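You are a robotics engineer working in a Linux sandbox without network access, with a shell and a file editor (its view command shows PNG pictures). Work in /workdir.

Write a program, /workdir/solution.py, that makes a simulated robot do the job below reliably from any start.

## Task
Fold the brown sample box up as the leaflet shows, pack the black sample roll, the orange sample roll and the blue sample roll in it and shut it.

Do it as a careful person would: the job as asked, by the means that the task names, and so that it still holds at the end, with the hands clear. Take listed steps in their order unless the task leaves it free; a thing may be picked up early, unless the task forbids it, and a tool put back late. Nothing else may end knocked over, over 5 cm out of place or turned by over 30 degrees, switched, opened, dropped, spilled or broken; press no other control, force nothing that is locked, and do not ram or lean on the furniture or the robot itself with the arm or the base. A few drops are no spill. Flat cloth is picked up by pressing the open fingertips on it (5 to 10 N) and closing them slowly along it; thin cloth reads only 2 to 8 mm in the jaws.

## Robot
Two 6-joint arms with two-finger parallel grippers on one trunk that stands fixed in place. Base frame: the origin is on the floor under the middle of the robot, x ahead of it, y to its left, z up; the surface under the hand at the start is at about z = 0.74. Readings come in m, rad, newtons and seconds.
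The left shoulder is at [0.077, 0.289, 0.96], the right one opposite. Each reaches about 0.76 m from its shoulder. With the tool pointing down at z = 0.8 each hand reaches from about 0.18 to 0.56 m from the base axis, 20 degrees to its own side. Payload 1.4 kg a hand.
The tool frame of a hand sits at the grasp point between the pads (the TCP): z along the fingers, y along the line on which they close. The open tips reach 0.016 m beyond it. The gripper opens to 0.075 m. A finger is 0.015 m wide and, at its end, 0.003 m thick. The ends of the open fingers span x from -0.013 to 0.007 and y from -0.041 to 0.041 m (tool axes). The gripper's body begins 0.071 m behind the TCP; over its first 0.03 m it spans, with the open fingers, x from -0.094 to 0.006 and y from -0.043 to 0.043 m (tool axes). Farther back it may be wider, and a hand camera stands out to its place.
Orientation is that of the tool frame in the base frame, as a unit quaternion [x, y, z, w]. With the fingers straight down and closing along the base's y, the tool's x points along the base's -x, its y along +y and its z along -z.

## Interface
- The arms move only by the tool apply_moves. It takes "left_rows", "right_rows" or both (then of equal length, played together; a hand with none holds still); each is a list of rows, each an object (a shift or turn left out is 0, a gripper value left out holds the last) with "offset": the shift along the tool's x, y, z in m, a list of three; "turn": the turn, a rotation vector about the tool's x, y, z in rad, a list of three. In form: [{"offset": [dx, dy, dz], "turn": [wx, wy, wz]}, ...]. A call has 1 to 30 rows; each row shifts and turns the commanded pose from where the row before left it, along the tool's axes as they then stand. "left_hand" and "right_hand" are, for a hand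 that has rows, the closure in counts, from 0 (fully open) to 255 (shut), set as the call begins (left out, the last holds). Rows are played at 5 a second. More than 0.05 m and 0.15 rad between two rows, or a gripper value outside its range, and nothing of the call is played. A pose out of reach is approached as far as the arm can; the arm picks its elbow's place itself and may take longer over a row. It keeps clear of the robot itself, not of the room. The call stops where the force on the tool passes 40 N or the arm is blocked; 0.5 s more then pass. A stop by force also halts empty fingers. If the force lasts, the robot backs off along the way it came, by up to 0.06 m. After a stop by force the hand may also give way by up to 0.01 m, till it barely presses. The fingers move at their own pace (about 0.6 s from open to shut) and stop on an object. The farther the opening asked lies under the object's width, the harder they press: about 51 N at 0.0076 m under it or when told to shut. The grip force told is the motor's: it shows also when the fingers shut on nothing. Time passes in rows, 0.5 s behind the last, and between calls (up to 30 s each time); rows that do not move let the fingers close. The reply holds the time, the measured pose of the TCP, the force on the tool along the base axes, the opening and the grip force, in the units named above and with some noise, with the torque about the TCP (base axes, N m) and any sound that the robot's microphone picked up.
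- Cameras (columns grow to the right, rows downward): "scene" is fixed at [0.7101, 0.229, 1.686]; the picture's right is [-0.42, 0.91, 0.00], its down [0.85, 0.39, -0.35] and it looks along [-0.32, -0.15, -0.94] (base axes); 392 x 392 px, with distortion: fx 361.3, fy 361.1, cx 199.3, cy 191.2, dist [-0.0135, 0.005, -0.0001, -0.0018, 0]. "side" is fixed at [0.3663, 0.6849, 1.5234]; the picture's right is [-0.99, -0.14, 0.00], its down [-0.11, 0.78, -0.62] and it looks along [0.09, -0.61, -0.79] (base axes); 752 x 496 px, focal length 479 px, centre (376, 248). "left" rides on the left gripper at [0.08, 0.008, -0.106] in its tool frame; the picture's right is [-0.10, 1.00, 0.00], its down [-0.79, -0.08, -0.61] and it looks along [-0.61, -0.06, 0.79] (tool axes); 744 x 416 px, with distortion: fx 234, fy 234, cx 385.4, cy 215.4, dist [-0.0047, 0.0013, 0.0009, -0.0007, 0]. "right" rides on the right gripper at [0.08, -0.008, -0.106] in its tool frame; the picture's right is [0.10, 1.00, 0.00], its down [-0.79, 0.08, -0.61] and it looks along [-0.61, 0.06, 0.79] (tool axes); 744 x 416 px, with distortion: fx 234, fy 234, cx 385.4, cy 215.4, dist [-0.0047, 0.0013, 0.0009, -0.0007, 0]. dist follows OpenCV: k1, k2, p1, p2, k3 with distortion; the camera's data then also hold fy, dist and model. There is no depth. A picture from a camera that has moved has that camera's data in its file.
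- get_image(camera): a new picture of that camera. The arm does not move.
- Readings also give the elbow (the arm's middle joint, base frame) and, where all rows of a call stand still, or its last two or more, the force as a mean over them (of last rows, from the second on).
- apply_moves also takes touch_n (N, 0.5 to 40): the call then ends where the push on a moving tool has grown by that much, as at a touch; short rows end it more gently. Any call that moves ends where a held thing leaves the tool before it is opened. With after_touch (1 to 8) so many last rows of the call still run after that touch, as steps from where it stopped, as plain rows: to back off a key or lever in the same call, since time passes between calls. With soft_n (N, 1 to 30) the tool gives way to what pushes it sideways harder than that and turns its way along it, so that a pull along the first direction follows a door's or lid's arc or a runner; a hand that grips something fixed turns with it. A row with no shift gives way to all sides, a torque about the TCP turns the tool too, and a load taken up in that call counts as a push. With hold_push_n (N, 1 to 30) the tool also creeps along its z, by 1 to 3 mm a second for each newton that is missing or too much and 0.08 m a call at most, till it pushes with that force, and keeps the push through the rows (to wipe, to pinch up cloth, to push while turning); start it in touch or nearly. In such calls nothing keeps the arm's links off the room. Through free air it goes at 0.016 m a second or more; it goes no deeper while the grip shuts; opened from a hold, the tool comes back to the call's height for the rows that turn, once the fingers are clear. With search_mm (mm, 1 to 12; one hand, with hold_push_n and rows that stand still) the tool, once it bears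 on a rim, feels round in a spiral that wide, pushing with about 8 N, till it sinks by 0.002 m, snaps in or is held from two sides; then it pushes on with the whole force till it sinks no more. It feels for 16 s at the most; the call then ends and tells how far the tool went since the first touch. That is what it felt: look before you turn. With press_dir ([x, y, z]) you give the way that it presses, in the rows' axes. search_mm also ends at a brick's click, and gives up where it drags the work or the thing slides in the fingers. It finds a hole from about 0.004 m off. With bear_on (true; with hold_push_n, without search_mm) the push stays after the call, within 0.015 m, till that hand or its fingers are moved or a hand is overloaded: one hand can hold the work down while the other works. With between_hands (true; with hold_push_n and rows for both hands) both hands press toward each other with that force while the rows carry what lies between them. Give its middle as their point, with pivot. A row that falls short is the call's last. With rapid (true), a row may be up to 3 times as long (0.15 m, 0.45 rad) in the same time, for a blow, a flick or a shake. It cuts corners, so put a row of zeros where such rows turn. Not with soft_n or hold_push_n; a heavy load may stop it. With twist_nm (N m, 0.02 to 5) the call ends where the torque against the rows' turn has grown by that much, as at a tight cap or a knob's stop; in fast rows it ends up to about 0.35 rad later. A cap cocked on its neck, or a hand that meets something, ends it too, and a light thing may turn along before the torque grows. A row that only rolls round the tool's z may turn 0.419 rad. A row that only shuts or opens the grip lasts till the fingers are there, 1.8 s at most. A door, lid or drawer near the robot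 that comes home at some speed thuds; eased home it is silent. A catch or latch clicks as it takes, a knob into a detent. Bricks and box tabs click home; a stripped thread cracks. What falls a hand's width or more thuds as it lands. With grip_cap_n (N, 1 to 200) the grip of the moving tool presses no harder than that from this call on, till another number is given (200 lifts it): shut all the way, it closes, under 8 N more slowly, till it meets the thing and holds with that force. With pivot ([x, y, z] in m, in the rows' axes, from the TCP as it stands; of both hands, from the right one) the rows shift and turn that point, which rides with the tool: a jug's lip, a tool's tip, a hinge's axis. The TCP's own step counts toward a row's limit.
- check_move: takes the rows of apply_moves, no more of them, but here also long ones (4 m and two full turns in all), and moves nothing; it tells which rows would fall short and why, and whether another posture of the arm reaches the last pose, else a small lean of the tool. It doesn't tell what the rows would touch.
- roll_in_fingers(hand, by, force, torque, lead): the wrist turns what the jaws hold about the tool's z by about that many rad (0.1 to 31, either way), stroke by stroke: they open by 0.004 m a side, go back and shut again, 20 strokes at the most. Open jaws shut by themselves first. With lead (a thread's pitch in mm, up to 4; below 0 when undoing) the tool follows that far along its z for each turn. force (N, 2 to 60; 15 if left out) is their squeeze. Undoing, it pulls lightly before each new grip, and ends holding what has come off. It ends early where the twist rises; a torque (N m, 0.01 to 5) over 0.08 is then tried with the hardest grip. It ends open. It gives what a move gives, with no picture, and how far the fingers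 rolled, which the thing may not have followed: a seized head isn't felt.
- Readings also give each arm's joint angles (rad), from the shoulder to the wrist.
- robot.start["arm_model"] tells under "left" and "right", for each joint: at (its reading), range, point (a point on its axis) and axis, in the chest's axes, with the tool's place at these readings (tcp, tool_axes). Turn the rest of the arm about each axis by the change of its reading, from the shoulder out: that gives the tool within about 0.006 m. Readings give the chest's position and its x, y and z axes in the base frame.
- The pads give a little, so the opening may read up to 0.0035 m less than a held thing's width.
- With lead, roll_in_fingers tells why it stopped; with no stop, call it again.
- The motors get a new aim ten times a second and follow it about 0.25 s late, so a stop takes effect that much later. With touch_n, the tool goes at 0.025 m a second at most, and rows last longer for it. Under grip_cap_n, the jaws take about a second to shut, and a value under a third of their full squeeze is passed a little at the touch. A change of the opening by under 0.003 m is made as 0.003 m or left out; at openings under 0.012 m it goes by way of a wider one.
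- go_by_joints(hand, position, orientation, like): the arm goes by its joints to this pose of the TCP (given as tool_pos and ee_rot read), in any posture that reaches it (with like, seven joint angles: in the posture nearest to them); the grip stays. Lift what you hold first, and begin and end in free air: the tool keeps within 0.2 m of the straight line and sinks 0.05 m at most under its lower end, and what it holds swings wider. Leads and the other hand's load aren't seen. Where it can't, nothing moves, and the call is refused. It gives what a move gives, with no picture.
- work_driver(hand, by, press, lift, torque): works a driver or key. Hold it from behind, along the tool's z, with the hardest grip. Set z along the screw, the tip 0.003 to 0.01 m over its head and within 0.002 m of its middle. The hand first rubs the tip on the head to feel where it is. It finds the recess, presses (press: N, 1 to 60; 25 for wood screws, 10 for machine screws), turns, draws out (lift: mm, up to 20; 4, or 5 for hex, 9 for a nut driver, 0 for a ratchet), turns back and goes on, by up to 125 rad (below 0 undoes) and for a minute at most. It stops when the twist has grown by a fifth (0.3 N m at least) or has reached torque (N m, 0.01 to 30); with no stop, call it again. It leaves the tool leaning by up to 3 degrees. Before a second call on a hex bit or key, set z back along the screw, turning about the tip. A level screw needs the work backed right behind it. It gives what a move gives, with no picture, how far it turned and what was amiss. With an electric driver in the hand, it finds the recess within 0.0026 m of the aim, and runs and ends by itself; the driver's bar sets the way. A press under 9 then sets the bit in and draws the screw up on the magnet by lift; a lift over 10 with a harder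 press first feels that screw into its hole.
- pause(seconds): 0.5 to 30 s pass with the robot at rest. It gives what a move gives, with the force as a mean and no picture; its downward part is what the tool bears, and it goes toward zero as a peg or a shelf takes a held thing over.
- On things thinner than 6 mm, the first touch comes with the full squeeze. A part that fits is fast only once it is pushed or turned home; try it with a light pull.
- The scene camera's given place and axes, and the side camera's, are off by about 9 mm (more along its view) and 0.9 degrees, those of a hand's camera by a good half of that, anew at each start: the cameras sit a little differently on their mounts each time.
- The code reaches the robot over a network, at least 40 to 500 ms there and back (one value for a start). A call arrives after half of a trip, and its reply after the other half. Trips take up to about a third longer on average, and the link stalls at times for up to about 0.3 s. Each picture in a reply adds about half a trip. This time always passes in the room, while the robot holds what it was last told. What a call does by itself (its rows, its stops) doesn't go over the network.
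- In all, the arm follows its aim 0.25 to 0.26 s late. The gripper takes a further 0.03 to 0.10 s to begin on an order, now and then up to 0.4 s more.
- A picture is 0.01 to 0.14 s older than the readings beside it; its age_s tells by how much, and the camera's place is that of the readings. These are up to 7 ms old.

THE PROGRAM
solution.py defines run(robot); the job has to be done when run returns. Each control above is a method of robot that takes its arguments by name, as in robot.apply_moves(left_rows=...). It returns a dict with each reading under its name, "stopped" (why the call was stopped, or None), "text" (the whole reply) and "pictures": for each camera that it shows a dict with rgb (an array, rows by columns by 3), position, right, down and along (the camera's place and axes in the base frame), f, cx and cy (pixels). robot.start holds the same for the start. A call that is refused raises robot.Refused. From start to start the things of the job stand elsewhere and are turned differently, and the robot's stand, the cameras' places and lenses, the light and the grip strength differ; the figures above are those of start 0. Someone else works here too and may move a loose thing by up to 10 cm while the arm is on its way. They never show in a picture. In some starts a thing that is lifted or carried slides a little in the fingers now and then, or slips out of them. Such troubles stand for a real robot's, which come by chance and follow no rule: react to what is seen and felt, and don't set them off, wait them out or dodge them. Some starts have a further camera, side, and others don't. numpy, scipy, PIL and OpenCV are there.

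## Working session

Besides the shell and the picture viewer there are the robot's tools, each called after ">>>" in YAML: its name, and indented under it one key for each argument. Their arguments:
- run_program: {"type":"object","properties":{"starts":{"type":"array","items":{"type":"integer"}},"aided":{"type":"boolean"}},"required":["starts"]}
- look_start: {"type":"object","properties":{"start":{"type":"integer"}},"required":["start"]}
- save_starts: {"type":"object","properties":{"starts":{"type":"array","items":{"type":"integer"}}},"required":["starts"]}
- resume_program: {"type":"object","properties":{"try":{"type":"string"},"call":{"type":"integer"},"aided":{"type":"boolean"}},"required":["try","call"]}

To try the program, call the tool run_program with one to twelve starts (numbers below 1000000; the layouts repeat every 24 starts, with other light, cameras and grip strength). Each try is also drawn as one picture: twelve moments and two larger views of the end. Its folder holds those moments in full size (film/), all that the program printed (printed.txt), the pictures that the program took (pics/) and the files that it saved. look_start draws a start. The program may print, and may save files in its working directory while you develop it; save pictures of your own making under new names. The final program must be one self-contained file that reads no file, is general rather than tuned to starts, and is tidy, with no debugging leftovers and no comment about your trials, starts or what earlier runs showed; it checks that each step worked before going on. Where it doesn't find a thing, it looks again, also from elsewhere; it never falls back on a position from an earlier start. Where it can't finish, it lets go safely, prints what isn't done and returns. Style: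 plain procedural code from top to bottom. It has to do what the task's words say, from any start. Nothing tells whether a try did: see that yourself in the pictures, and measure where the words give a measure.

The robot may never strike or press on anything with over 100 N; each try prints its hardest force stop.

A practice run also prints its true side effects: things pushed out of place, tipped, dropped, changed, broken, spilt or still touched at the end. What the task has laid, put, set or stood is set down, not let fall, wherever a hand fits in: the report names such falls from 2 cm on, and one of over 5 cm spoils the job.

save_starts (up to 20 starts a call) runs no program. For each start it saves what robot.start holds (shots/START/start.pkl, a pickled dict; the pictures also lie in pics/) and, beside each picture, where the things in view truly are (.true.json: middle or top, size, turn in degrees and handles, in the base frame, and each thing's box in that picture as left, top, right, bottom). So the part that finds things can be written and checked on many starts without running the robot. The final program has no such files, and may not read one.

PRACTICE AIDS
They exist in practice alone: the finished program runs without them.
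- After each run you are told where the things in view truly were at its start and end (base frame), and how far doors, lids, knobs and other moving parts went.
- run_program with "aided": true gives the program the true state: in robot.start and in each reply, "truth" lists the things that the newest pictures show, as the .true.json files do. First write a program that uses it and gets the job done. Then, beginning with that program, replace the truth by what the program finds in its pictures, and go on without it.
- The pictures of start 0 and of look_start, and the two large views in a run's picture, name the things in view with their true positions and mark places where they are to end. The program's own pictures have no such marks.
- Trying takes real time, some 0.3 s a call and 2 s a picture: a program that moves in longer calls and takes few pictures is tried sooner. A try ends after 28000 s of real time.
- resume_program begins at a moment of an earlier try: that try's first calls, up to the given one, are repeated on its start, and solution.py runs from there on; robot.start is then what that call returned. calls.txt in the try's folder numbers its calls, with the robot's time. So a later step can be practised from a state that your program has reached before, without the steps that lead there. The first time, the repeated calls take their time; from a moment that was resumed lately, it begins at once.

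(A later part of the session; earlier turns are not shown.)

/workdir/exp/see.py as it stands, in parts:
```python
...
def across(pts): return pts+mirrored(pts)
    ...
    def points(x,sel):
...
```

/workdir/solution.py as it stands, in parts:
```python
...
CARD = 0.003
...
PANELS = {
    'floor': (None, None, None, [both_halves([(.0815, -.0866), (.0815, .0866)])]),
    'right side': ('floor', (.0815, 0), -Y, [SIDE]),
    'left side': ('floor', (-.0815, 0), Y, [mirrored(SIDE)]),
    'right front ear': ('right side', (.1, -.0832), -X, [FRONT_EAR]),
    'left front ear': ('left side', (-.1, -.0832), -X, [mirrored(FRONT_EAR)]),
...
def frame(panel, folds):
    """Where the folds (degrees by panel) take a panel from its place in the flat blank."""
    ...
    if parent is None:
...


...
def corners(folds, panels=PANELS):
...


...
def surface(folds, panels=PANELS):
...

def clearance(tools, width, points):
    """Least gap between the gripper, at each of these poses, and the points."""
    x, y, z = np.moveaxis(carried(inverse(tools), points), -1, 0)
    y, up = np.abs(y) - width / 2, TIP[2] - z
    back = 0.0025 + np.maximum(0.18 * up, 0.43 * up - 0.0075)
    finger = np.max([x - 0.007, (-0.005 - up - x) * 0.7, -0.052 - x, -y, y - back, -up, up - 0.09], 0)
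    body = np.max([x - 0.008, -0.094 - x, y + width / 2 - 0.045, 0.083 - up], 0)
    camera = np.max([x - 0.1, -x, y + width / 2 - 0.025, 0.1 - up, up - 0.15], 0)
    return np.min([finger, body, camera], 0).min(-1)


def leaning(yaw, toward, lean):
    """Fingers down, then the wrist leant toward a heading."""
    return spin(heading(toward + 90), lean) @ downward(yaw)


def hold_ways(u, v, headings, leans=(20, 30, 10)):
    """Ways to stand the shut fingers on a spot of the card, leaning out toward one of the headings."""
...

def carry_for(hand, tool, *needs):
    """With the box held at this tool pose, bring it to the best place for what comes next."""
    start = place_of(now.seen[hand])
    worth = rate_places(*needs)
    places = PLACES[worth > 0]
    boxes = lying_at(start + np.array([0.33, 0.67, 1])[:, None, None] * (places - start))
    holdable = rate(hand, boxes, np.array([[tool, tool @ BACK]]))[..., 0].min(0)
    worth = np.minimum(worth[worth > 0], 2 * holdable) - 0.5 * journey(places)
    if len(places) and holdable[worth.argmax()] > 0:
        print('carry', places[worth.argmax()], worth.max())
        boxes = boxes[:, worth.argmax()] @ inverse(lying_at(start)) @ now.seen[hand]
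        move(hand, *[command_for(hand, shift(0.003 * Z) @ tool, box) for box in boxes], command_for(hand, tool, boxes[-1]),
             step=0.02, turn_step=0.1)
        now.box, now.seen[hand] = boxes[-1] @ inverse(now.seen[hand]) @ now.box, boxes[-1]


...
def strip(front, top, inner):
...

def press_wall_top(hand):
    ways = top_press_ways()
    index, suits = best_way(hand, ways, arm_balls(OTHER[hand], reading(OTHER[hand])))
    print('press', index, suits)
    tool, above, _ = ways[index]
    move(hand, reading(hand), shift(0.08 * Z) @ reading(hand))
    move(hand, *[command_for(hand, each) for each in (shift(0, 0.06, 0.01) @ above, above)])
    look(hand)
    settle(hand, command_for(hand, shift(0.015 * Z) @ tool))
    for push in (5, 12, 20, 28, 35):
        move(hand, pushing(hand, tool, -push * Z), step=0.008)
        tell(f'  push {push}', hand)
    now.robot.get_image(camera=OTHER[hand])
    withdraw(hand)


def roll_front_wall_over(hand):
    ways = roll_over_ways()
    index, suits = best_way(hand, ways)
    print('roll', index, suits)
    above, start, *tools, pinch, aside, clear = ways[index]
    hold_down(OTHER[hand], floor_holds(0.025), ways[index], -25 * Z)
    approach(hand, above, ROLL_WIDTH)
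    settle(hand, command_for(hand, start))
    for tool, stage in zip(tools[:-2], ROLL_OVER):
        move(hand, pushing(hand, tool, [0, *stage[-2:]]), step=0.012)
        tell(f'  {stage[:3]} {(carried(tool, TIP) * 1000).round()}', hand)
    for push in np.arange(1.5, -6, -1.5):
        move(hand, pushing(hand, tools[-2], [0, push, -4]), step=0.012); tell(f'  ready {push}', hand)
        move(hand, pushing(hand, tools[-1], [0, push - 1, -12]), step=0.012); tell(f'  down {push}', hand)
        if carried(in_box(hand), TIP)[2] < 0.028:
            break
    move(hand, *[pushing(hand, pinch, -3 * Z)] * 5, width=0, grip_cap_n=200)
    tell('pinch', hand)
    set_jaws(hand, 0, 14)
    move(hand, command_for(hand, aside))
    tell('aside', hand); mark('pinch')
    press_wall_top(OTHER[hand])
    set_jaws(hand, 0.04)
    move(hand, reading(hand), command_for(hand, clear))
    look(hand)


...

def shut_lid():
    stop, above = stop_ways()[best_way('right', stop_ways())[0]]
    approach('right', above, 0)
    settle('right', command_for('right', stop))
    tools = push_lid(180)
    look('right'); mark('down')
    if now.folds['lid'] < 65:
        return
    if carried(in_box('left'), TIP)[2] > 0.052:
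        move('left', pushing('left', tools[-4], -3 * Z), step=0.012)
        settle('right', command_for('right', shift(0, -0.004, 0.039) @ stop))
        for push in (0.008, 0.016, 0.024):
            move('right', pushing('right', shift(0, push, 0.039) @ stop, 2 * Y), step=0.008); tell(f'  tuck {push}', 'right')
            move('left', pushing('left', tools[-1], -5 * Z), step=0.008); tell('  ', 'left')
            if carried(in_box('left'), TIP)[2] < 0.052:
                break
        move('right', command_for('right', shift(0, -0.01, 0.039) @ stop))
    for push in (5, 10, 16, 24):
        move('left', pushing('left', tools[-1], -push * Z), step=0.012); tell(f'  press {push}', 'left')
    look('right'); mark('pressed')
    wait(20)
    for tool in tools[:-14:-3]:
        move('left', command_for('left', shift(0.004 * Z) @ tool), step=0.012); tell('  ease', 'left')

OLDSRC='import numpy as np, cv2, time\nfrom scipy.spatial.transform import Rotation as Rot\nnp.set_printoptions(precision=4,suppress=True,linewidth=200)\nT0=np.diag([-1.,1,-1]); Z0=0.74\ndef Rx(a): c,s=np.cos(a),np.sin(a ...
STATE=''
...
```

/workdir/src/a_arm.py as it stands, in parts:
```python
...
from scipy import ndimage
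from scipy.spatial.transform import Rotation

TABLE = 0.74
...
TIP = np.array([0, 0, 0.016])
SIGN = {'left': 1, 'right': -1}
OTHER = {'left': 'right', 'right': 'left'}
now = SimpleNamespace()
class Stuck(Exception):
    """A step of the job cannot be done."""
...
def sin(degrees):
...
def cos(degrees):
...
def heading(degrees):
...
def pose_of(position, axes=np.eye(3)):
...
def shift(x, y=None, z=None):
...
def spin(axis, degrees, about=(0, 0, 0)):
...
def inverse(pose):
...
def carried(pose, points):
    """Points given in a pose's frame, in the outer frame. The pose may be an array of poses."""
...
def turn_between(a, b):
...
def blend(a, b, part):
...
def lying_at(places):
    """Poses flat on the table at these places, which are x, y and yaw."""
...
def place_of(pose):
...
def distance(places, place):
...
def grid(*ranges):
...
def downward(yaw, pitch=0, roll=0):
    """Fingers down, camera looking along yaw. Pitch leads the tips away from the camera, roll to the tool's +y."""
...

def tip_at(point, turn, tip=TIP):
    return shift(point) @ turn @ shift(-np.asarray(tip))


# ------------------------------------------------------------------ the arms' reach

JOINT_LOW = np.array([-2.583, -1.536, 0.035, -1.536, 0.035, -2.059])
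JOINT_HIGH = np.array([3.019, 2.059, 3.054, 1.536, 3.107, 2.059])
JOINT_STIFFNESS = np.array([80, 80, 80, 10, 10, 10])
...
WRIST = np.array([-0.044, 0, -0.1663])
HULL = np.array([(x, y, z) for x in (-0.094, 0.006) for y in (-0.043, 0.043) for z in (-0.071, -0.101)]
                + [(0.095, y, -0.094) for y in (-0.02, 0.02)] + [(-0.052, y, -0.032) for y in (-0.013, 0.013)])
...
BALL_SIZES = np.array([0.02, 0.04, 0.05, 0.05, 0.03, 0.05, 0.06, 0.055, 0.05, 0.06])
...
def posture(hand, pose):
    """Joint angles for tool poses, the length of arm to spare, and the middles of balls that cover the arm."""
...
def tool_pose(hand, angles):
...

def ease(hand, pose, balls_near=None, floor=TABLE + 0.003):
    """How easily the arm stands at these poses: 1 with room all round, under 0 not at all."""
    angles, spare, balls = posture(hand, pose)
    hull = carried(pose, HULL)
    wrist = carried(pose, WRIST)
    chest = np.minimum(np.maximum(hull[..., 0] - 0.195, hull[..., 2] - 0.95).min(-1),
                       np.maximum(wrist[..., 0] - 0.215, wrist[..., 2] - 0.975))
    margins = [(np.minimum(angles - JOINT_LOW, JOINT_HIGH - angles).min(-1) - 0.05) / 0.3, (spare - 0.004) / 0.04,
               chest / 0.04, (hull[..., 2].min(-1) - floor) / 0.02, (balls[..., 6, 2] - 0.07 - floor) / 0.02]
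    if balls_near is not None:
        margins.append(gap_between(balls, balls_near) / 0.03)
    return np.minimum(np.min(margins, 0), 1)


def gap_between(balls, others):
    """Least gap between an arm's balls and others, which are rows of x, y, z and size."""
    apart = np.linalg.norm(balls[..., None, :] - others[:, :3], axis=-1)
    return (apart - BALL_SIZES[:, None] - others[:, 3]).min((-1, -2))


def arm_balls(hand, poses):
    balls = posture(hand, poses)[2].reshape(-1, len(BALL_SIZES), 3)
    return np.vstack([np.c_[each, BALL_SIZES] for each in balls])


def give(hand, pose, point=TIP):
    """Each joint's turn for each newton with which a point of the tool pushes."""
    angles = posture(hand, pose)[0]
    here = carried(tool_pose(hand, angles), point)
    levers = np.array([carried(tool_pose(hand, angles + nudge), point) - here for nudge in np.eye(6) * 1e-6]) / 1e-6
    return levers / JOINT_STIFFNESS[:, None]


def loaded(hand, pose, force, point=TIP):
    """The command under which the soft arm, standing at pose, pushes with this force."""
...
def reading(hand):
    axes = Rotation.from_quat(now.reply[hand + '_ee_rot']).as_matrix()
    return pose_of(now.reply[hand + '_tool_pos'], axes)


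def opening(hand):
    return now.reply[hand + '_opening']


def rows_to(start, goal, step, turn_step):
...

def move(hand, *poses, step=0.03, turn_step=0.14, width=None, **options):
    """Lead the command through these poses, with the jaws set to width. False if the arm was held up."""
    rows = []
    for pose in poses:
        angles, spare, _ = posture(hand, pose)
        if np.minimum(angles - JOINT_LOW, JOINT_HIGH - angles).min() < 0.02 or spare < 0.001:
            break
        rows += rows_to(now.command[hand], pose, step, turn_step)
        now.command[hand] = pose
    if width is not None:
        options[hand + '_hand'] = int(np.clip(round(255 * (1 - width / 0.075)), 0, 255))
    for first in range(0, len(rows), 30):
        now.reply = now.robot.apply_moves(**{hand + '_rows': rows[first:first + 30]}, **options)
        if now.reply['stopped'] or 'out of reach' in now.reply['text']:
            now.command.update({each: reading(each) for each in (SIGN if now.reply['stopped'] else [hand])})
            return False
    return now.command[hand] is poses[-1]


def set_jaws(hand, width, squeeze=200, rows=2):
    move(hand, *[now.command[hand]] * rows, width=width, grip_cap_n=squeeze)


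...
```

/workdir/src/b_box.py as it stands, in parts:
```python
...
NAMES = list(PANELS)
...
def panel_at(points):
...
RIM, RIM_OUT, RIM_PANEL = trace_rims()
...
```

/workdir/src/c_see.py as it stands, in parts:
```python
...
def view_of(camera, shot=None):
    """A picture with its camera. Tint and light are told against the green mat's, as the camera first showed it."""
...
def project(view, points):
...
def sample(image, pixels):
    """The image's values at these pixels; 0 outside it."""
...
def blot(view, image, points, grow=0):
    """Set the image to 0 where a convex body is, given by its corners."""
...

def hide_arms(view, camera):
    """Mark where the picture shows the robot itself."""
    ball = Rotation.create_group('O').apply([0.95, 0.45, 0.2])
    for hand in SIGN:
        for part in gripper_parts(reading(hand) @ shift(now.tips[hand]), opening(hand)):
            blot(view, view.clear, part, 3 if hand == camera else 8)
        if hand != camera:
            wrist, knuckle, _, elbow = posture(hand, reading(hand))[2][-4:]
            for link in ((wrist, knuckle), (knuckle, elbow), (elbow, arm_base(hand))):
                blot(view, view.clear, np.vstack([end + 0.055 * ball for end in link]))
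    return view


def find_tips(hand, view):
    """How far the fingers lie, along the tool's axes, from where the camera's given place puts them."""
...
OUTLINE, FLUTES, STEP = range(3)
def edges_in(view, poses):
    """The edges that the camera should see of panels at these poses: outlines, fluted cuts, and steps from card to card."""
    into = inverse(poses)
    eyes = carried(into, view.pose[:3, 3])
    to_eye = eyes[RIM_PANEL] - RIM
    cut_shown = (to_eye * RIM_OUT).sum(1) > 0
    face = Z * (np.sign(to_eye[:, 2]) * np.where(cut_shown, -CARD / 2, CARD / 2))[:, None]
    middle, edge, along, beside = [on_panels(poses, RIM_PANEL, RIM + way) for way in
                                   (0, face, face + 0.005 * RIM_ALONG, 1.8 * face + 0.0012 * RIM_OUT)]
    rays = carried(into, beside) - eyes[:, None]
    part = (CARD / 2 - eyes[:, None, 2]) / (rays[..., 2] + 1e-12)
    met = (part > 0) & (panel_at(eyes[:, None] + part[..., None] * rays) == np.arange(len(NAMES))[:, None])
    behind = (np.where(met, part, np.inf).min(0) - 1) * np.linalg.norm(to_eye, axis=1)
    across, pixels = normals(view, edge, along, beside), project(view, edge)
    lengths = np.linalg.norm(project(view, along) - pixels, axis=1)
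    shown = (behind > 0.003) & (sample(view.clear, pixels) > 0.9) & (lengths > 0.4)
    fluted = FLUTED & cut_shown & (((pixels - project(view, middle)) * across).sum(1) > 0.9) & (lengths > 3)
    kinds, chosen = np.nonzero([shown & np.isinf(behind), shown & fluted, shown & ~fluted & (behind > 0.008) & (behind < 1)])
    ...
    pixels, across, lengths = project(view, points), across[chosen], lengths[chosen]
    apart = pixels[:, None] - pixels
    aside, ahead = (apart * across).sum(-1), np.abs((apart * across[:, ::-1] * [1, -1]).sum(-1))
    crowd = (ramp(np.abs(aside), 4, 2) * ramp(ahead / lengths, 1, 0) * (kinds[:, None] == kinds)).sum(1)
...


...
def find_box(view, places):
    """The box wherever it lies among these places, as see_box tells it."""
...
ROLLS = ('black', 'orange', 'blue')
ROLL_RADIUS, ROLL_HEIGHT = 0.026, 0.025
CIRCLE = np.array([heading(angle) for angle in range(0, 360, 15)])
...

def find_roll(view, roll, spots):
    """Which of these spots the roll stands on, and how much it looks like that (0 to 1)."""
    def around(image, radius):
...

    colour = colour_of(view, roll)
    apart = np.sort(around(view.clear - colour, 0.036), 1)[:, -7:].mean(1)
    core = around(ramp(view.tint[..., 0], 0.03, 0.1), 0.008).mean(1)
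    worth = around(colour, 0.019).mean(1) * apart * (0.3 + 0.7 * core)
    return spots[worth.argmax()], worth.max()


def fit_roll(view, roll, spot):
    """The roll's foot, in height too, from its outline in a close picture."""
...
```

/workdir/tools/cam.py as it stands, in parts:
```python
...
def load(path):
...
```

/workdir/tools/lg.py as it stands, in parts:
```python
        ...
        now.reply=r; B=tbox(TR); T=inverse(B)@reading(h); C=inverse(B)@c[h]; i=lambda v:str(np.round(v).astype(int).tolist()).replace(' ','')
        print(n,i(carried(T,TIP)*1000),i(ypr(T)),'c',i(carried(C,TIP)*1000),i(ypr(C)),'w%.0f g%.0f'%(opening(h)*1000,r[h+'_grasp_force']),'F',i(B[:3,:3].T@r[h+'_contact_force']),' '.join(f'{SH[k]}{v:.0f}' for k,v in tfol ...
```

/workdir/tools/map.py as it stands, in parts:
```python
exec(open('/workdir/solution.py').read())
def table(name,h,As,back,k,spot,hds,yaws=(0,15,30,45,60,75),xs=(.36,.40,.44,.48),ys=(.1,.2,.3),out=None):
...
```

```bash
cd /workdir; cp -r src /tmp/src_ctx10a; python3 - <<'E'
import re
p='src/a_arm.py'; s=open(p).read()
# charts
s=s.replace('''# ------------------------------------------------------------------ the arms' reach
''','''# ------------------------------------------------------------------ charts of the table

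CELL, MAP_SHAPE, MAP_CORNER = 0.005, (170, 280), np.array([0.05, -0.6])
CELLS = grid(*[MAP_CORNER[i] + CELL * np.arange(MAP_SHAPE[i]) for i in (0, 1)], [TABLE])


def on_map(chart, points):
    cells = np.clip((points[..., :2] - MAP_CORNER) / CELL + 0.5, 0, np.subtract(MAP_SHAPE, 1)).astype(int)
    return chart[cells[..., 0], cells[..., 1]]


def apart(points):
    """How far points are from what stands at the back of the table, which leans away from the robot."""
    return on_map(now.apart, points - 0.36 * X * (points[..., 2:] - TABLE))


# ------------------------------------------------------------------ the arms' reach
''')
a=s.index('def ease('); b=s.index('def gap_between')
s=s[:a]+'''def ease(hand, pose, balls_near=None):
    """How easily the arm stands at these poses: 1 with room all round, under 0 not at all."""
    angles, spare, balls = posture(hand, pose)
    hull, wrist, tip = [carried(pose, part) for part in (HULL, WRIST, TIP)]
    chest = np.minimum(np.maximum(hull[..., 0] - 0.195, hull[..., 2] - 0.95).min(-1),
                       np.maximum(wrist[..., 0] - 0.215, wrist[..., 2] - 0.975))
    lowest = np.minimum(hull[..., 2].min(-1), wrist[..., 2] - 0.07)
    margins = [(np.minimum(angles - JOINT_LOW, JOINT_HIGH - angles).min(-1) - 0.05) / 0.3, (spare - 0.004) / 0.04,
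               chest / 0.04, (lowest - TABLE - 0.003) / 0.02, (apart(balls[..., :7, :]) - BALL_SIZES[:7]).min(-1) / 0.02,
               np.where(tip[..., 2] < TABLE, (on_map(now.inside, tip) - 0.012) / 0.02, 1)]
    if balls_near is not None:
        margins.append(gap_between(balls, balls_near) / 0.03)
    return np.minimum(np.min(margins, 0), 1)


'''+s[b:]
s=s.replace('''    apart = np.linalg.norm(balls[..., None, :] - others[:, :3], axis=-1)
    return (apart - BALL_SIZES[:, None] - others[:, 3]).min((-1, -2))''','''    between = np.linalg.norm(balls[..., None, :] - others[:, :3], axis=-1)
    return (between - BALL_SIZES[:, None] - others[:, 3]).min((-1, -2))''')
s=s.replace('''def give(hand''','''def clearance(tools, width, points):
    """Least gap between the gripper, at each of these poses, and the points."""
    x, y, z = np.moveaxis(carried(inverse(tools), points), -1, 0)
    y, up = np.abs(y) - width / 2, TIP[2] - z
    back = 0.0025 + np.maximum(0.18 * up, 0.43 * up - 0.0075)
    finger = np.max([x - 0.007, (-0.005 - up - x) * 0.7, -0.052 - x, -y, y - back, -up, up - 0.09], 0)
    body = np.max([x - 0.008, -0.094 - x, y + width / 2 - 0.045, 0.083 - up], 0)
    camera = np.max([x - 0.1, -x, y + width / 2 - 0.025, 0.1 - up, up - 0.15], 0)
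    return np.min([finger, body, camera], 0).min(-1)


def give(hand''')
s=s.replace('''def tip_at(''','''def leaning(yaw, toward, lean):
    """Fingers down, then the wrist leant toward a heading."""
    return spin(heading(toward + 90), lean) @ downward(yaw)


def tip_at(''')
a=s.index('def move(')
s=s[:a]+'''def within_reach(hand, pose):
    angles, spare, _ = posture(hand, pose)
    return min(np.minimum(angles - JOINT_LOW, JOINT_HIGH - angles).min() - 0.02, 10 * spare - 0.01)


def relax(hand):
    """Make the pose at which the tool stands its command."""
    now.command[hand] = reading(hand)
    now.reply = now.robot.go_by_joints(hand=hand, position=list(now.reply[hand + '_tool_pos']),
                                       orientation=list(now.reply[hand + '_ee_rot']),
                                       like=list(now.reply[hand + '_joint angles']))


def play(hand, rows, **options):
    """Play rows. False if they led out of reach; Stuck if the robot stopped them."""
    now.reply = now.robot.apply_moves(**{hand + '_rows': rows}, **options)
    now.clicked |= 'click' in now.reply['text']
    if now.reply['stopped']:
        now.command = {each: reading(each) for each in SIGN}
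        raise Stuck(now.reply['stopped'])
    if 'out of reach' in now.reply['text']:
        relax(hand)
        return False
    return True


def move(hand, *poses, step=0.03, turn_step=0.14, **options):
    """Lead the command through these poses, as far as they are within reach."""
    rows, least = [], min(within_reach(hand, now.command[hand]) - 0.01, 0)
    for pose in poses:
        if within_reach(hand, pose) < least:
            break
        rows += rows_to(now.command[hand], pose, step, turn_step)
        now.command[hand] = pose
    for first in range(0, len(rows), 30):
        if not play(hand, rows[first:first + 30], **options):
            break


def jaws(hand, width, squeeze=200):
    return {hand + '_hand': int(np.clip(round(255 * (1 - width / 0.075)), 0, 255)), 'grip_cap_n': squeeze}


def set_jaws(hand, width, squeeze=200, rows=2):
    play(hand, [{'offset': [0, 0, 0]}] * rows, **jaws(hand, width, squeeze))


def wait(seconds):
    now.reply = now.robot.pause(seconds=seconds)


def trailed(hand, pose, most):
    """The command that should bring the tool to pose if it goes on trailing as now, under a load of most newtons."""
    lag = posture(hand, now.command[hand])[0] - posture(hand, reading(hand))[0]
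    force = np.linalg.lstsq(give(hand, pose) * JOINT_STIFFNESS[:, None], lag * JOINT_STIFFNESS, rcond=None)[0]
    return tool_pose(hand, posture(hand, pose)[0] + lag * most / max(np.linalg.norm(force), most))


def correct(hand, pose, most=12):
    for _ in range(2):
        read = reading(hand)
        if np.linalg.norm(pose[:3, 3] - read[:3, 3]) > 0.0012 or np.linalg.norm(turn_between(read, pose)) > 0.015:
            move(hand, trailed(hand, pose, most), step=0.015)


def settle(hand, pose, most=12):
    move(hand, pose)
    correct(hand, pose, most)
'''
open(p,'w').write(s)

p='src/c_see.py'; s=open(p).read()
s=s.replace('''    apart = pixels[:, None] - pixels
    aside, ahead = (apart * across).sum(-1), np.abs((apart * across[:, ::-1] * [1, -1]).sum(-1))''','''    between = pixels[:, None] - pixels
    aside, ahead = (between * across).sum(-1), np.abs((between * across[:, ::-1] * [1, -1]).sum(-1))''')
s=s.replace("    apart = np.sort(around(view.clear - colour, 0.036)","    alone = np.sort(around(view.clear - colour, 0.036)").replace("mean(1) * apart * (0.3","mean(1) * alone * (0.3")
s=s.replace('''            blot(view, view.clear, part, 3 if hand == camera else 8)
''','''            blot(view, view.clear, part, 3 if hand == camera else 8)
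        if holds_roll(hand):
            blot(view, view.clear, carried(reading(hand), now.tips[hand] + 0.7 * TIP) + 0.033 * ball)
''')
s=s.replace('''def hide_arms(''','''def holds_roll(hand):
    return 0.042 < opening(hand) < 0.056 and now.reply[hand + '_grasp_force'] > 5


def hide_arms(''')
open(p,'w').write(s)
E
cat > src/d_look.py <<'E'


# ------------------------------------------------------------------ going through free air

def travel(hand, goal, height=0.83):
    """Up, over by the joints, by the way that leaves most room, and down."""
    start = now.command[hand]
    others = arm_balls(OTHER[hand], reading(OTHER[hand]))
    card = carried(now.box, surface(now.folds)[::2])

    def raised(pose, to):
        poses = np.array([shift(Z * rise) @ pose for rise in np.linspace(0, max(to - pose[2, 3], 0), 8)])
        return poses[max(np.cumprod(ease(hand, poses) > min(0.1, ease(hand, pose) - 0.01)).sum() - 1, 0)]

    def by_joints(a, b):
        a, b = posture(hand, a)[0], posture(hand, b)[0]
        return [tool_pose(hand, each) for each in np.linspace(a, b, int(np.abs(b - a).max() / 0.12) + 2)]

    def worth(way):
        way = np.array([start, *way, goal])
        gaps = clearance(np.concatenate([way, [blend(a, b, 0.5) for a, b in zip(way, way[1:])]]), opening(hand), card)
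        lowest = carried(way[1:-1], TIP)[:, 2].min()
        return (min(ease(hand, way[1:-1], others).min(), 0.4, (lowest - height + 0.06) / 0.05)
                - 10 * (0.03 - gaps).clip(0).sum() - 0.003 * len(way))

    ways = []
    for rise in (0, 0.05, 0.11, 0.17):
        first, last = raised(start, height + rise), raised(goal, height + rise)
        ways.append(by_joints(first, last))
        for aside in (0.15, 0.3, 0.42):
            hub = posture(hand, shift(0.34, aside * SIGN[hand], max(0.92, height + rise)) @ downward(0))[0]
            hub[5] = (posture(hand, first)[0][5] + posture(hand, last)[0][5]) / 2
            ways.append(by_joints(first, tool_pose(hand, hub)) + by_joints(tool_pose(hand, hub), last))
    move(hand, *max(ways, key=worth), goal, step=0.045)
    if np.linalg.norm(reading(hand)[:3, 3] - goal[:3, 3]) > 0.03:
        raise Stuck(f'the {hand} hand did not get where it was sent')


def park(hand):
    aside = shift(0.28, 0.38 * SIGN[hand], 0.95) @ downward(0)
    if not np.allclose(now.command[hand], aside):
        travel(hand, aside, 0.88)


# ------------------------------------------------------------------ keeping track of the box

ANYWHERE = grid(np.arange(0.25, 0.7, 0.015), np.arange(-0.25, 0.45, 0.015), np.arange(-180, 180, 6))
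NEAR_BY = grid(np.arange(-0.12, 0.121, 0.01), np.arange(-0.12, 0.121, 0.01), np.arange(-30, 31, 5))
CAMERAS = ('scene', 'left', 'right')


def picture(camera):
    return hide_arms(view_of(camera), camera)


def expect(doubt, folds):
    """Note what a move should have made of these folds, and by how many degrees that may be wrong."""
    now.folds.update(folds)
    now.doubts.update(dict.fromkeys(folds, doubt))


def look(hand, afresh=False):
    """Bring the box's pose and folds up to date by this hand's camera. False if the picture does not show them."""
    now.view = picture(hand)
    sights = [see_box(now.view, now.seen[hand], now.folds, now.doubts)]
    if afresh and sights[0][-1] < 0.7:
        sights.append(find_box(now.view, place_of(now.box) + NEAR_BY / 2))
    seen, folds, doubts, agrees = max(sights, key=lambda sight: sight[-1])
    tool = reading(hand)[:3, 3]
    if agrees < 0.5 or np.linalg.norm(carried(seen @ inverse(now.seen[hand]), tool) - tool) > (0.05 if afresh else 0.025):
        return False
    now.seen[hand], now.folds = seen, folds
    now.doubts = {panel: min(now.doubts[panel], max(doubts[panel], 2)) for panel in doubts}
    if now.box[2, 2] > 0.99:
        now.box = lying_at(place_of(spin(np.cross(seen[:3, 2], Z), np.degrees(1), tool) @ seen))
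    return True


def see_again(hand):
    if not look(hand, afresh=True):
        raise Stuck('the box is not where it should be')


def survey():
    """With both hands aside, find the box: near its last place, or else anywhere, by any camera."""
    for hand in SIGN:
        park(hand)
    for camera, places in [('scene', place_of(now.box) + NEAR_BY), *[(camera, ANYWHERE) for camera in CAMERAS]]:
        box, folds, _, agrees = find_box(picture(camera), places)
        if agrees > 0.55:
            now.box = lying_at(place_of(box))
            now.folds.update({panel: folds[panel] for panel in folds if now.doubts[panel] > 7})
            return
    raise Stuck('no camera shows the box')


def depth_in(region):
    return CELL * (ndimage.distance_transform_edt(region) - ndimage.distance_transform_edt(~region))


def chart_table(views):
    """Chart how far each spot lies inside the table's edge, and from whatever stands on it but the box and the rolls."""
    bare = np.zeros(MAP_SHAPE, bool)
    for view in views:
        seen, _, _, agrees = find_box(view, place_of(now.box) + NEAR_BY / 3)
        if agrees > 0.6:
            view.pose = now.box @ inverse(seen) @ view.pose
            bare |= sample(view.mat * view.clear, project(view, CELLS)).reshape(MAP_SHAPE) > 0.5
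    patches = ndimage.label(ndimage.binary_opening(bare, iterations=2))[0]
    if not patches.any():
        raise Stuck('no camera shows the table')
    bare = patches == np.bincount(patches[patches > 0]).argmax()
    table = np.zeros(MAP_SHAPE, np.uint8)
    cv2.fillConvexPoly(table, cv2.convexHull(cv2.findNonZero(np.uint8(bare))), 1)
    now.inside = depth_in(table > 0)
    blank = (panel_at(carried(inverse(now.box), CELLS)) < 255).reshape(MAP_SHAPE)
    hidden = np.roll(np.maximum.accumulate(table), 20, 0) * (np.arange(MAP_SHAPE[0])[:, None] >= 20) * ~bare * ~blank > 0
    standing = ndimage.binary_opening(hidden, iterations=8)
    now.apart = depth_in(~ndimage.binary_dilation(standing, np.ones((3, 3)), 3, hidden))


# ------------------------------------------------------------------ where to work

PLACE_RANGES = np.arange(0.315, 0.53, 0.0125), np.arange(-0.045, 0.29, 0.025), np.arange(-40, 56, 5)
PLACES = grid(*PLACE_RANGES)


def room(boxes):
    """How well the box lies at these poses: firmly on the table, and clear of other things."""
    card = carried(boxes, np.vstack([corners(now.folds), surface(now.folds)[:len(RIM):8]]))
    margins = [(apart(card).min(-1) - 0.005) / 0.02, (on_map(now.inside, carried(boxes, 0.06 * Y)) - 0.025) / 0.03]
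    margins += [(np.linalg.norm(card - spot, axis=-1).min(-1) - ROLL_RADIUS - 0.01) / 0.02 for spot in now.rolls.values()]
    return np.min(margins, 0)


def rate(hand, boxes, ways, near=None):
    """For each box pose and each way (a row of tool poses in the box's frame), the ease of its hardest pose."""
    return ease(hand, boxes[..., None, None, :, :] @ ways, near).min(-1)


def rank(ways):
    """The first ways are preferred; a repeated attempt shuffles that."""
    return np.linspace(0, 0.12, len(ways)) + 0.1 * min(now.attempt, 1) * np.sin(now.attempt * np.arange(len(ways)) ** 2 + 1)


def best_way(hand, ways, near=None):
    suits = np.minimum(rate(hand, now.box, ways, near), 0.6) - rank(ways)
    return int(suits.argmax()), suits.max()


def other_arm(hand):
    return arm_balls(OTHER[hand], reading(OTHER[hand]))


def rate_places(*needs):
    """How well each of PLACES suits all needs, which are pairs of a hand and its ways, best way first."""
    worth = np.minimum(room(lying_at(PLACES)), 0.6)
    for hand, ways in needs:
        open_places = worth > 0
        suits = rate(hand, lying_at(PLACES[open_places]), ways) - np.linspace(0, 0.12, len(ways))
        worth[open_places] = np.minimum(worth[open_places], suits.max(-1))
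    around = ndimage.grey_erosion(worth.reshape([len(each) for each in PLACE_RANGES]),
                                  footprint=ndimage.generate_binary_structure(3, 1))
    return np.where(worth > 0, (worth + around.ravel().clip(0)) / 2, worth)


def journey(places):
    return distance(places, place_of(now.box))


def better_place(*needs):
    """A place that suits the needs, or None if the box may stay where it is."""
    here = min(room(now.box), *[best_way(hand, ways)[1] for hand, ways in needs])
    if here < 0.25:
        worth = rate_places(*needs)
        if here < min(0.6 * worth.max(), worth.max()):
            return PLACES[(worth - 0.5 * journey(PLACES)).argmax()]
    return None


# ------------------------------------------------------------------ moving about the box

def command_for(hand, tool, box=None):
    """The pose to ask for, so that the fingers stand at this pose in the box as the hand's own camera saw it."""
    return (now.seen[hand] if box is None else box) @ tool @ shift(-now.tips[hand])


def pushing(hand, tool, force):
    return loaded(hand, command_for(hand, tool), now.seen[hand][:3, :3] @ force)


def in_box(hand):
    return inverse(now.seen[hand]) @ reading(hand) @ shift(now.tips[hand])


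def tip_in_box(hand):
    return carried(in_box(hand), TIP)


def approach(hand, tool, width, height=0.83):
    if abs(opening(hand) - width) > 0.002:
        set_jaws(hand, width, rows=1)
    now.seen[hand] = now.box
    travel(hand, command_for(hand, tool), height)
    see_again(hand)


def withdraw(hand, rise=0.06):
    move(hand, reading(hand), shift(Z * rise) @ reading(hand))


def overlook(hand, panels, yaws=(0, 30, -30)):
    """Look at these panels from above, with no trust in the angles that they were believed to have."""
    spot = 0.6 * corners(now.folds, panels).mean(0)
    height = max(corners(now.folds)[:, 2].max() + 0.035, 0.125) - spot[2]
    ways = np.array([[tip_at(spot, downward(yaw, pitch)) @ shift(-height / cos(pitch) * Z)]
                     for pitch in (0, 15, 30) for yaw in yaws])
    if now.hold is None:
        park(OTHER[hand])
    expect(12, {panel: now.folds[panel] for panel in panels if panel in now.folds})
    approach(hand, ways[best_way(hand, ways, other_arm(hand))[0], 0], 0.075)


def stand(hand, panels, low, high=180):
    """Whether these folds all lie between two angles; if not, they get a second look from elsewhere."""
    slack = 2 * max(now.attempt - 1, 0)
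    for yaws in ((0, 30, -30), (-60, 60, -40, 40)):
        overlook(hand, panels, yaws)
        if all(low - slack <= now.folds[panel] <= high + slack for panel in panels):
            return True
    return False
E
cat > src/e_fold.py <<'E'


# ------------------------------------------------------------------ sliding the blank

SIDES = ('right side', 'left side')
BACK_EARS, FRONT_EARS = ('left back ear', 'right back ear'), ('left front ear', 'right front ear')


def drag_to(hand, goal):
    """Press on a side wall and its ear, which are small enough to turn on the table, and slide toward goal."""
    push, parts = 11, np.linspace(0, 1, 7)
    flattest = min(now.folds[side] for side in SIDES)
    spots = [(0.101 * su, 0.08 * sv, CARD) for su, side in zip((-1, 1), SIDES[::-1]) for sv in (-1, 1)
             if now.folds[side] < flattest + 10]
    tools = np.array([tip_at(spot, downward(yaw, pitch)) for pitch in (0, 15, -15, 28, -28) for yaw in (0, 180)
                      for spot in spots])
    start = place_of(now.box)
    boxes = lying_at(start + np.outer(parts, goal - start))
    suits = np.minimum.accumulate(rate(hand, boxes, np.stack([shift(Z * z) @ tools for z in (-0.012, 0.05)], 1)))
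    reached = (suits > 0.25).sum(0)
    worth = reached + np.minimum(suits[reached - 1, np.arange(len(tools))], 0.6) - 6 * rank(tools)
    tool, count = tools[worth.argmax()], reached[worth.argmax()]
    if count < 2:
        raise Stuck('the blank lies where I cannot slide it')
    approach(hand, shift(Z * 0.05) @ tool, 0.055)
    move(hand, command_for(hand, shift(Z * 0.01) @ tool))
    look(hand)
    move(hand, pushing(hand, tool, -push * Z), step=0.01)
    boxes = boxes[:count] @ inverse(boxes[0]) @ now.seen[hand]
    spot = carried(boxes @ tool, TIP)
    ahead = 0.3 * (spot[-1] - spot[0]) / np.linalg.norm(spot[-1] - spot[0])
    move(hand, *[loaded(hand, command_for(hand, tool, box), push * (ahead - Z)) for box in boxes[1:]],
         step=0.015, turn_step=0.07)
    for _ in range(4):
        aim, read = command_for(hand, tool, boxes[-1]), reading(hand)
        short, turn = (carried(aim, TIP) - carried(read, TIP)) * [1, 1, 0], np.degrees(turn_between(read, aim)[2])
        if np.linalg.norm(short) < 0.005 and abs(turn) < 2:
            break
        move(hand, shift(short) @ spin(Z, turn, carried(now.command[hand], TIP)) @ now.command[hand], step=0.015)
    now.box, now.seen[hand] = lying_at(place_of(boxes[-1])), boxes[-1]
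    withdraw(hand, 0.07)
    see_again(hand)


def drag_for(*needs):
    for _ in range(5):
        place = better_place(*needs)
        if place is None:
            break
        park('right')
        drag_to('left', place)


# ------------------------------------------------------------------ holding the card down

def hold_ways(u, v, headings):
    """Ways to stand the shut fingers on a spot of the card, leaning out toward one of the headings."""
    tools = np.array([tip_at((u, v, CARD), leaning(yaw, toward, lean))
                      for toward in headings for lean in (20, 30, 10) for yaw in range(0, 360, 30)])
    return np.stack([shift(Z * z) @ tools for z in (0, 0.06, -0.015)], 1)


def clear_of(ways, gaps, enough):
    """The ways whose gap is wide enough, or else those that come nearest to it."""
    return ways[gaps >= min(enough, gaps.max() - 0.001)]


def floor_holds(v):
    ways = hold_ways(0, v, 90 * np.sign(v) + np.array([0, 30, -30]))
    return clear_of(ways, clearance(ways[:, 0], 0, surface(now.folds, BACK_EARS + FRONT_EARS)), 0.005)


def hold_down(hand, ways, work, force):
    """Press the card on the table, clear of the poses at which the other hand will work."""
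    tool, above, _ = ways[best_way(hand, ways, arm_balls(OTHER[hand], now.box @ work))[0]]
    park(OTHER[hand])
    approach(hand, above, 0)
    settle(hand, command_for(hand, shift(0.012 * Z) @ tool))
    move(hand, pushing(hand, tool, force * Z), pushing(hand, tool, force), step=0.012)


# ------------------------------------------------------------------ holding card by its faces

BACK = shift(-0.045 * Z)
OVERBENT, SLACK = 148, 15


def grips_on(spot, headings):
    """Tool poses in the flat blank, with the fingertips at a spot and the card between the pads."""
    return np.array([tip_at((*spot, CARD / 2), pose_of((0, 0, 0), np.c_[np.cross(up, heading(h)), up, heading(h)]))
                     for h in headings for up in (Z, -Z)])


def grip_held(hand, panel):
    held = inverse(frame(panel, now.folds)) @ in_box(hand)
    return grips_on(carried(held, TIP)[:2], [np.degrees(np.arctan2(held[1, 2], held[0, 2]))])[int(held[2, 1] < 0)]


def rest_after(panel, angle):
    """Where a crease springs back to when it has been bent to this angle."""
    return np.clip(now.folds[panel], 0.61 * angle - 2, 1.39 * angle + 9)


def turning(panel, grips, first, last):
    """For each grip: backed off, at the panel, turning it from first to last, back to its rest, and backed off."""
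    rest = rest_after(panel, last)
    angles = (*np.linspace(first, last, 6), (last + rest) / 2, rest)
    tools = np.array([frame(panel, {**now.folds, panel: angle}) for angle in angles]) @ grips[:, None]
    entry = tools[:, :1].copy()
    entry[..., :3, 3] += carried(frame(panel, now.folds) @ grips[:, None], TIP) - carried(entry, TIP)
    return np.concatenate([entry @ BACK, entry, tools, tools[:, -1:] @ BACK], 1)


def take(hand, panel, tool, width=0.03):
    """Bring the open jaws over a panel, following it if it is seen elsewhere, and shut them on it."""
    grip = inverse(frame(panel, now.folds)) @ tool
    approach(hand, tool @ BACK, width)
    settle(hand, command_for(hand, frame(panel, now.folds) @ grip @ shift(-0.03 * Z)))
    look(hand)
    correct(hand, command_for(hand, frame(panel, now.folds) @ grip), 6)
    shut_on_card(hand)


def shut_on_card(hand):
    set_jaws(hand, 0, 60, 4)
    if opening(hand) < 0.001:
        raise Stuck('the fingers shut on nothing')


def let_go(hand, tool, width=0.025):
    set_jaws(hand, width)
    move(hand, command_for(hand, tool @ BACK))
    look(hand)


def overbend(hand, way, seconds, most, bent=None):
    """Lead a held panel along its way, keep it a while at the farthest, and bring it back to its rest."""
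    move(hand, *[command_for(hand, tool) for tool in way[2:-3]])
    if bent:
        expect(6, bent)
        look(hand)
    correct(hand, command_for(hand, way[-4]), most)
    wait(seconds)
    move(hand, *[command_for(hand, tool) for tool in way[-3:-1]])


def carry_for(hand, tool, *needs):
    """With the box held at this tool pose, bring it to the best place for what comes next."""
    start = place_of(now.box)
    worth = rate_places(*needs)
    places = PLACES[worth > 0]
    boxes = lying_at(start + np.array([0.33, 0.67, 1])[:, None, None] * (places - start))
    holdable = rate(hand, boxes, np.array([[tool, tool @ BACK]]))[..., 0].min(0)
    worth = np.minimum(worth[worth > 0], 2 * holdable) - 0.5 * journey(places)
    if len(places) and holdable[worth.argmax()] > 0:
        held = inverse(now.box) @ command_for(hand, tool)
        boxes = boxes[:, worth.argmax()]
        move(hand, *(shift(0.003 * Z) @ boxes @ held), boxes[-1] @ held, step=0.02, turn_step=0.1)
        now.box, now.seen[hand] = boxes[-1], boxes[-1] @ inverse(now.box) @ now.seen[hand]


def wall_grips(slants):
    """Grips on the standing side walls, with room for the fingers beside ears that are folded in."""
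    tools = np.array([frame(side, {side: np.clip(now.folds[side], 72, 90)}) @ grip
                      for slant, v in slants for su, side in zip((1, -1), SIDES)
                      if now.folds[side] > min(max(now.folds[each] for each in SIDES) - 1, 50)
                      for grip in grips_on((0.099 * su, v), [90 + 90 * su + su * slant])])
    ears = surface(now.folds, ['lid', *[ear for ear in BACK_EARS + FRONT_EARS if now.folds[ear] > 40]])
    return clear_of(tools, clearance(tools @ shift(0.008 * Z), 0.03, ears), 0.004)


def side_at(tool):
    return SIDES[int(tool[0, 3] < 0)]


def move_box_for(*needs):
    """Take the box by a side wall and set it where it suits the needs."""
    for _ in range(3):
        place = better_place(*needs)
        if place is None:
            break
        tools = wall_grips([(slant, v) for slant in (0, 20, -20) for v in (0.03, -0.03)])
        ways, boxes = np.stack([tools, tools @ BACK], 1), lying_at(np.linspace(place_of(now.box), place, 5))
        worth = {hand: np.minimum.accumulate(rate(hand, boxes, ways)).clip(0, 0.5).sum(0) - rank(ways) for hand in SIGN}
        hand = max(SIGN, key=lambda hand: worth[hand].max())
        tool = tools[worth[hand].argmax()]
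        park(OTHER[hand])
        take(hand, side_at(tool), tool)
        carry_for(hand, tool, *needs)
        let_go(hand, tool, 0.03)


# ------------------------------------------------------------------ the side walls

WIDE = 0.034
SIDES_SQUARE = 82, 93
HEAVES = [(lean, yaw, pitch) for lean in (20, 12) for yaw, pitch in ((-90, 12), (-90, 0), (-90, 24), (90, -12), (90, -24))]
NUDGE, HEAVE = np.array([0, 4, 10, 16, 22, 28]), np.array([3.5, 8, 15, 25, 35, 45, 55, 64])


def heaved(angle):
    """The blank, turned up about the crease of its left side wall."""
    return inverse(frame('left side', {'left side': angle}))


def edge_pad(angle, yaw, lean, pitch, up=0.0):
    """Open jaws, leant out over the right side wall; the outer pad meets its cut edge, so far up from the tip."""
    spot = carried(heaved(angle), (0.1198, 0.02, 0.0005))
    return tip_at(spot, spin(Y, lean) @ downward(yaw, pitch), TIP - up * Z - Y * sin(yaw) * WIDE / 2)


def heave_ways():
    """Above the edge; pressing on it while the blank is nudged up; under it while the blank is heaved up."""
    return np.array([[shift(0.012, 0, 0.05) @ edge_pad(0, yaw, lean, pitch),
                      *[edge_pad(angle, yaw, 12 - 0.3 * angle, pitch) for angle in NUDGE],
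                      *[edge_pad(angle, yaw, lean, pitch, np.interp(angle, (4, 50), (0.012, 0.017))) for angle in HEAVE]]
                     for lean, yaw, pitch in HEAVES])


def clamp_ways():
    ways = hold_ways(-0.094, -0.03, (-135, -110, -160))
    lifted = np.vstack([carried(heaved(angle), surface({}, ['floor', 'front wall', 'inner wall'])) for angle in (35, 70)])
    return clear_of(ways, clearance(ways[:, 0], 0, lifted), 0.004)


def nudge_blank(above, tools):
    """Friction on the cut edge lifts the blank far enough for the crease to keep it a little off the table."""
    approach('left', above, WIDE, 0.8)
    settle('left', command_for('left', shift(0.01, 0, 0.008) @ tools[0]))
    look('left')
    move('left', *[pushing('left', tools[0], force) for force in (-4 * Z, -7 * X - 3 * Z)], step=0.012)
    up = [pushing('left', tool, heaved(angle)[:3, :3] @ (Z - 7 * X)) for tool, angle in zip(tools, NUDGE)]
    move('left', *up, step=0.025)
    move('left', *up[:1:-1], command_for('left', shift(0.02 * X) @ tools[2]), step=0.02)


def heave_blank():
    """Clamp the left side wall and heave the blank up by its other edge, which ends between the left fingers."""
    ways = heave_ways()
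    drag_for(('left', ways[:, ::2]), ('right', clamp_ways()))
    index = best_way('left', ways)[0]
    above, nudges, heaves = np.split(ways[index], [1, 1 + len(NUDGE)])
    hold_down('right', clamp_ways(), ways[index], -20 * Z + 3 * X)
    expect(5, {'left side': 0})
    nudge_blank(above[0], nudges)
    move('left', command_for('left', shift(0.02, 0, 0.006) @ heaves[0]))
    move('left', pushing('left', shift(0.016 * X) @ heaves[0], -2 * Z), step=0.012)
    for tool, angle in zip(heaves, HEAVE):
        push = heaved(angle)[:3, :3] @ (Z - np.interp(angle, (15, 55), (4, 0)) * X)
        move('left', pushing('left', tool, push), step=0.015)
    shut_on_card('left')
    _, yaw, pitch = HEAVES[index]
    grip = grips_on((0.103, 0.02), [180 - pitch * sin(yaw)])[int(yaw < 0)]
    lower = [command_for('left', heaved(angle) @ frame('right side', {'right side': fold}) @ grip)
             for angle, fold in ((68, 8), (40, 38), (20, 60), (0, 82))]
    move('left', lower[0])
    wait(15)
    move('left', lower[1])
    move('right', reading('right'), command_for('right', shift(-0.01, -0.03, 0.06) @ in_box('right')))
    park('right')
    move('left', *lower[2:])
    expect(10, {'left side': 35, 'right side': 80})
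    see_again('left')


def side_grips(side):
    su = np.sign(PANELS[side][1][0])
    return np.vstack([grips_on((0.102 * su, v), [90 + 90 * su + slant])
                      for slant in (0, 15, -15, 30, -30) for v in (0, -0.04)])


def side_takes(side):
    return turning(side, side_grips(side), min(now.folds[side] + SLACK, 90), 90)[:, [0, 1, 4, 7]]


def fold_held_side(side, last):
    """Bend a side wall far past square, or back if it leans in; the table keeps the floor from following."""
    way = turning(side, grip_held('left', side)[None], 90, last)[0]
    carry_for('left', way[2], ('left', way[None, 2:]))
    overbend('left', shift(-0.002 * Z) @ way, 20 if last > 90 else 0.5, 4)
    expect(5, {side: 88})
    expect(12, {ear: -18 for ear in BACK_EARS + FRONT_EARS if PANELS[ear][0] == side})
    other_is_up = min(now.folds[each] for each in SIDES) > 70
    carry_for('left', way[-2], *(ear_needs('left', BACK_EARS) if other_is_up else
                                 [('left', side_takes(min(SIDES, key=now.folds.get)))]))
    let_go('left', way[-2])


def fold_side(side):
    last = 58 if now.folds[side] > 90 else OVERBENT + 2 * now.attempt
    move_box_for(('left', side_takes(side)))
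    takes, turns = side_takes(side), turning(side, side_grips(side), 90, last)[:, [2, 5, 7]]
    suits = np.minimum(rate('left', now.box, takes), 0.4) - rank(takes)
    for i in np.argsort(-suits)[:6]:
        suits[i] += 1 + min(rate_places(('left', turns[i:i + 1])).max(), 0.4)
    park('right')
    take('left', side, takes[suits.argmax(), 1])
    move('left', *[command_for('left', tool) for tool in takes[suits.argmax(), 2:]])
    expect(6, {side: 88})
    see_again('left')
    fold_held_side(side, last)


def fold_sides():
    crooked = [side for side in SIDES if not SIDES_SQUARE[0] <= now.folds[side] <= SIDES_SQUARE[1]]
    if now.folds['right side'] < 35:
        heave_blank()
        fold_held_side('right side', OVERBENT)
        crooked = ['left side']
    for side in crooked:
        fold_side(side)


# ------------------------------------------------------------------ the ears

def ear_ways(ear, first, last):
    su, sv = np.sign(PANELS[ear][1])
    grips = grips_on((0.099 * su, 0.113 * sv), 90 + 90 * su + su * sv * np.array([12, 0, 24, -10]))
    ways = turning(ear, grips, first, last)
    return clear_of(ways, clearance(ways[:, -4], CARD, surface(now.folds, [PANELS[ear][0]])), 0.002)


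def ear_needs(hand, ears):
    return [*[(hand, ear_ways(ear, -8, OVERBENT)[:, [2, 4, 6, 7]]) for ear in ears],
            (OTHER[hand], floor_holds(-0.108 * SIGN[hand]))]


def best_ear_way(hand, ear, aim, near=None):
    """The best way to turn an ear, and how far it leads: to the aim, or as far as the wrist can in one go."""
    for last in (aim, 125, 100, 75):
        ways = ear_ways(ear, now.folds[ear] + SLACK, last)
        index, suits = best_way(hand, ways, near)
        if suits > 0.05:
            break
    return ways[index], last


def fold_ears(hand, ears, aim, enough):
    """One hand presses the floor on the table; the other takes each ear from above and turns it far in."""
    ears = [ear for ear in ears if now.folds[ear] < enough]
    if not ears:
        return
    aim += 2 * now.attempt
    move_box_for(*ear_needs(hand, ears))
    work = np.vstack([best_ear_way(hand, ear, aim)[0] for ear in ears])
    hold_down(OTHER[hand], floor_holds(-0.108 * SIGN[hand]), work, -18 * Z)
    for ear in ears:
        for _ in range(2):
            way, last = best_ear_way(hand, ear, aim, other_arm(hand))
            rest = rest_after(ear, last)
            take(hand, ear, way[1])
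            overbend(hand, way, 15 if last == aim else 0.5, 8, {ear: last})
            expect(8, {ear: rest})
            let_go(hand, way[-2])
            if last == aim:
                break
    withdraw(hand, 0.02)
    park(hand)
    withdraw(OTHER[hand])
E
cat > src/f_front.py <<'E'


# ------------------------------------------------------------------ the front wall

STRIP = ('front wall', 'wall top', 'inner wall')
ROLL_WIDTH, ROLL_AT = 0.05, -0.03

# the folds of the strip; the tool's lean; the push along v and z
ROLL_OVER = [(18, 0, 0, 28, 0, 0), (36, 1, 1, 28, 0, 1), (55, 3, 2, 28, 1, 1), (76, 6, 4, 25, 2, 0), (88, 14, 9, 20, 3, -1),
             (89, 35, 12, 14, 3, -3), (89, 55, 12, 8, 2, -5), (89, 75, 40, 4, 0, -12)]


def tipping_ways():
    """Ways to hold a side wall and tip the box forward about its front crease."""
    tips = np.array([spin(X, angle, np.array([0, -0.0866, 0])) for angle in np.linspace(0, 55, 6)])
    grips = wall_grips([(slant, v) for v in (-0.045, -0.033) for slant in (22, 12, 32, 0)])
    return np.concatenate([grips[:, None] @ BACK, tips @ grips[:, None]], 1)


def tip_box():
    """Tip the box onto its front wall: the table bends that wall, which then stays off the table."""
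    move_box_for(('right', tipping_ways()))
    tools = tipping_ways()[best_way('right', tipping_ways())[0], 1:]
    park('left')
    take('right', side_at(tools[0]), tools[0])
    move('right', *[pushing('right', tool, -min(3 + i, 6) * Z) for i, tool in enumerate(tools[1:])], turn_step=0.07)
    wait(8)
    move('right', *[command_for('right', tool) for tool in tools[::-1]])
    expect(10, {'front wall': 28})
    carry_for('right', tools[0], *roll_over_needs())
    let_go('right', tools[0], 0.03)


def roll_over_ways():
    """The finger that is nearer to the lid follows one spot of the inner wall; the other ends outside the front wall."""
    ways = []
    for pitch in (25, 18, 32):
        tools = [tip_at(carried(frame('inner wall', dict(zip(STRIP, folds))), (ROLL_AT, -0.16, 0)),
                        spin(X, lean) @ downward(0, pitch), TIP + Y * (ROLL_WIDTH / 2 + 0.001))
                 for *folds, lean, _, _ in ROLL_OVER]
        pinch, aside = [tip_at((ROLL_AT, -0.0832, 0.015), downward(0, each)) for each in (pitch, 38)]
        start = shift(0, -0.025, 0) @ tools[0]
        ways.append([shift(0.06 * Z) @ start, start, *tools, pinch, aside, shift(0.06 * Z) @ aside])
    return np.array(ways)


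def top_press_ways():
    tools = np.array([tip_at((0.055, -0.082, 0.041), downward(yaw, pitch)) for yaw in (-70, 70) for pitch in (0, -12)])
    return np.stack([tools, shift(0, 0.06, 0.05) @ tools, shift(-0.03 * Z) @ tools], 1)


def roll_over_needs():
    return [('left', floor_holds(0.025)), ('left', top_press_ways()), ('right', roll_over_ways()[:, 1::2])]


def press_wall_top():
    """Press on the wall top, a little farther in or out each time, till the tabs click into their slots."""
    tool, vantage, _ = top_press_ways()[best_way('left', top_press_ways(), other_arm('left'))[0]]
    withdraw('left')
    approach('left', vantage, 0)
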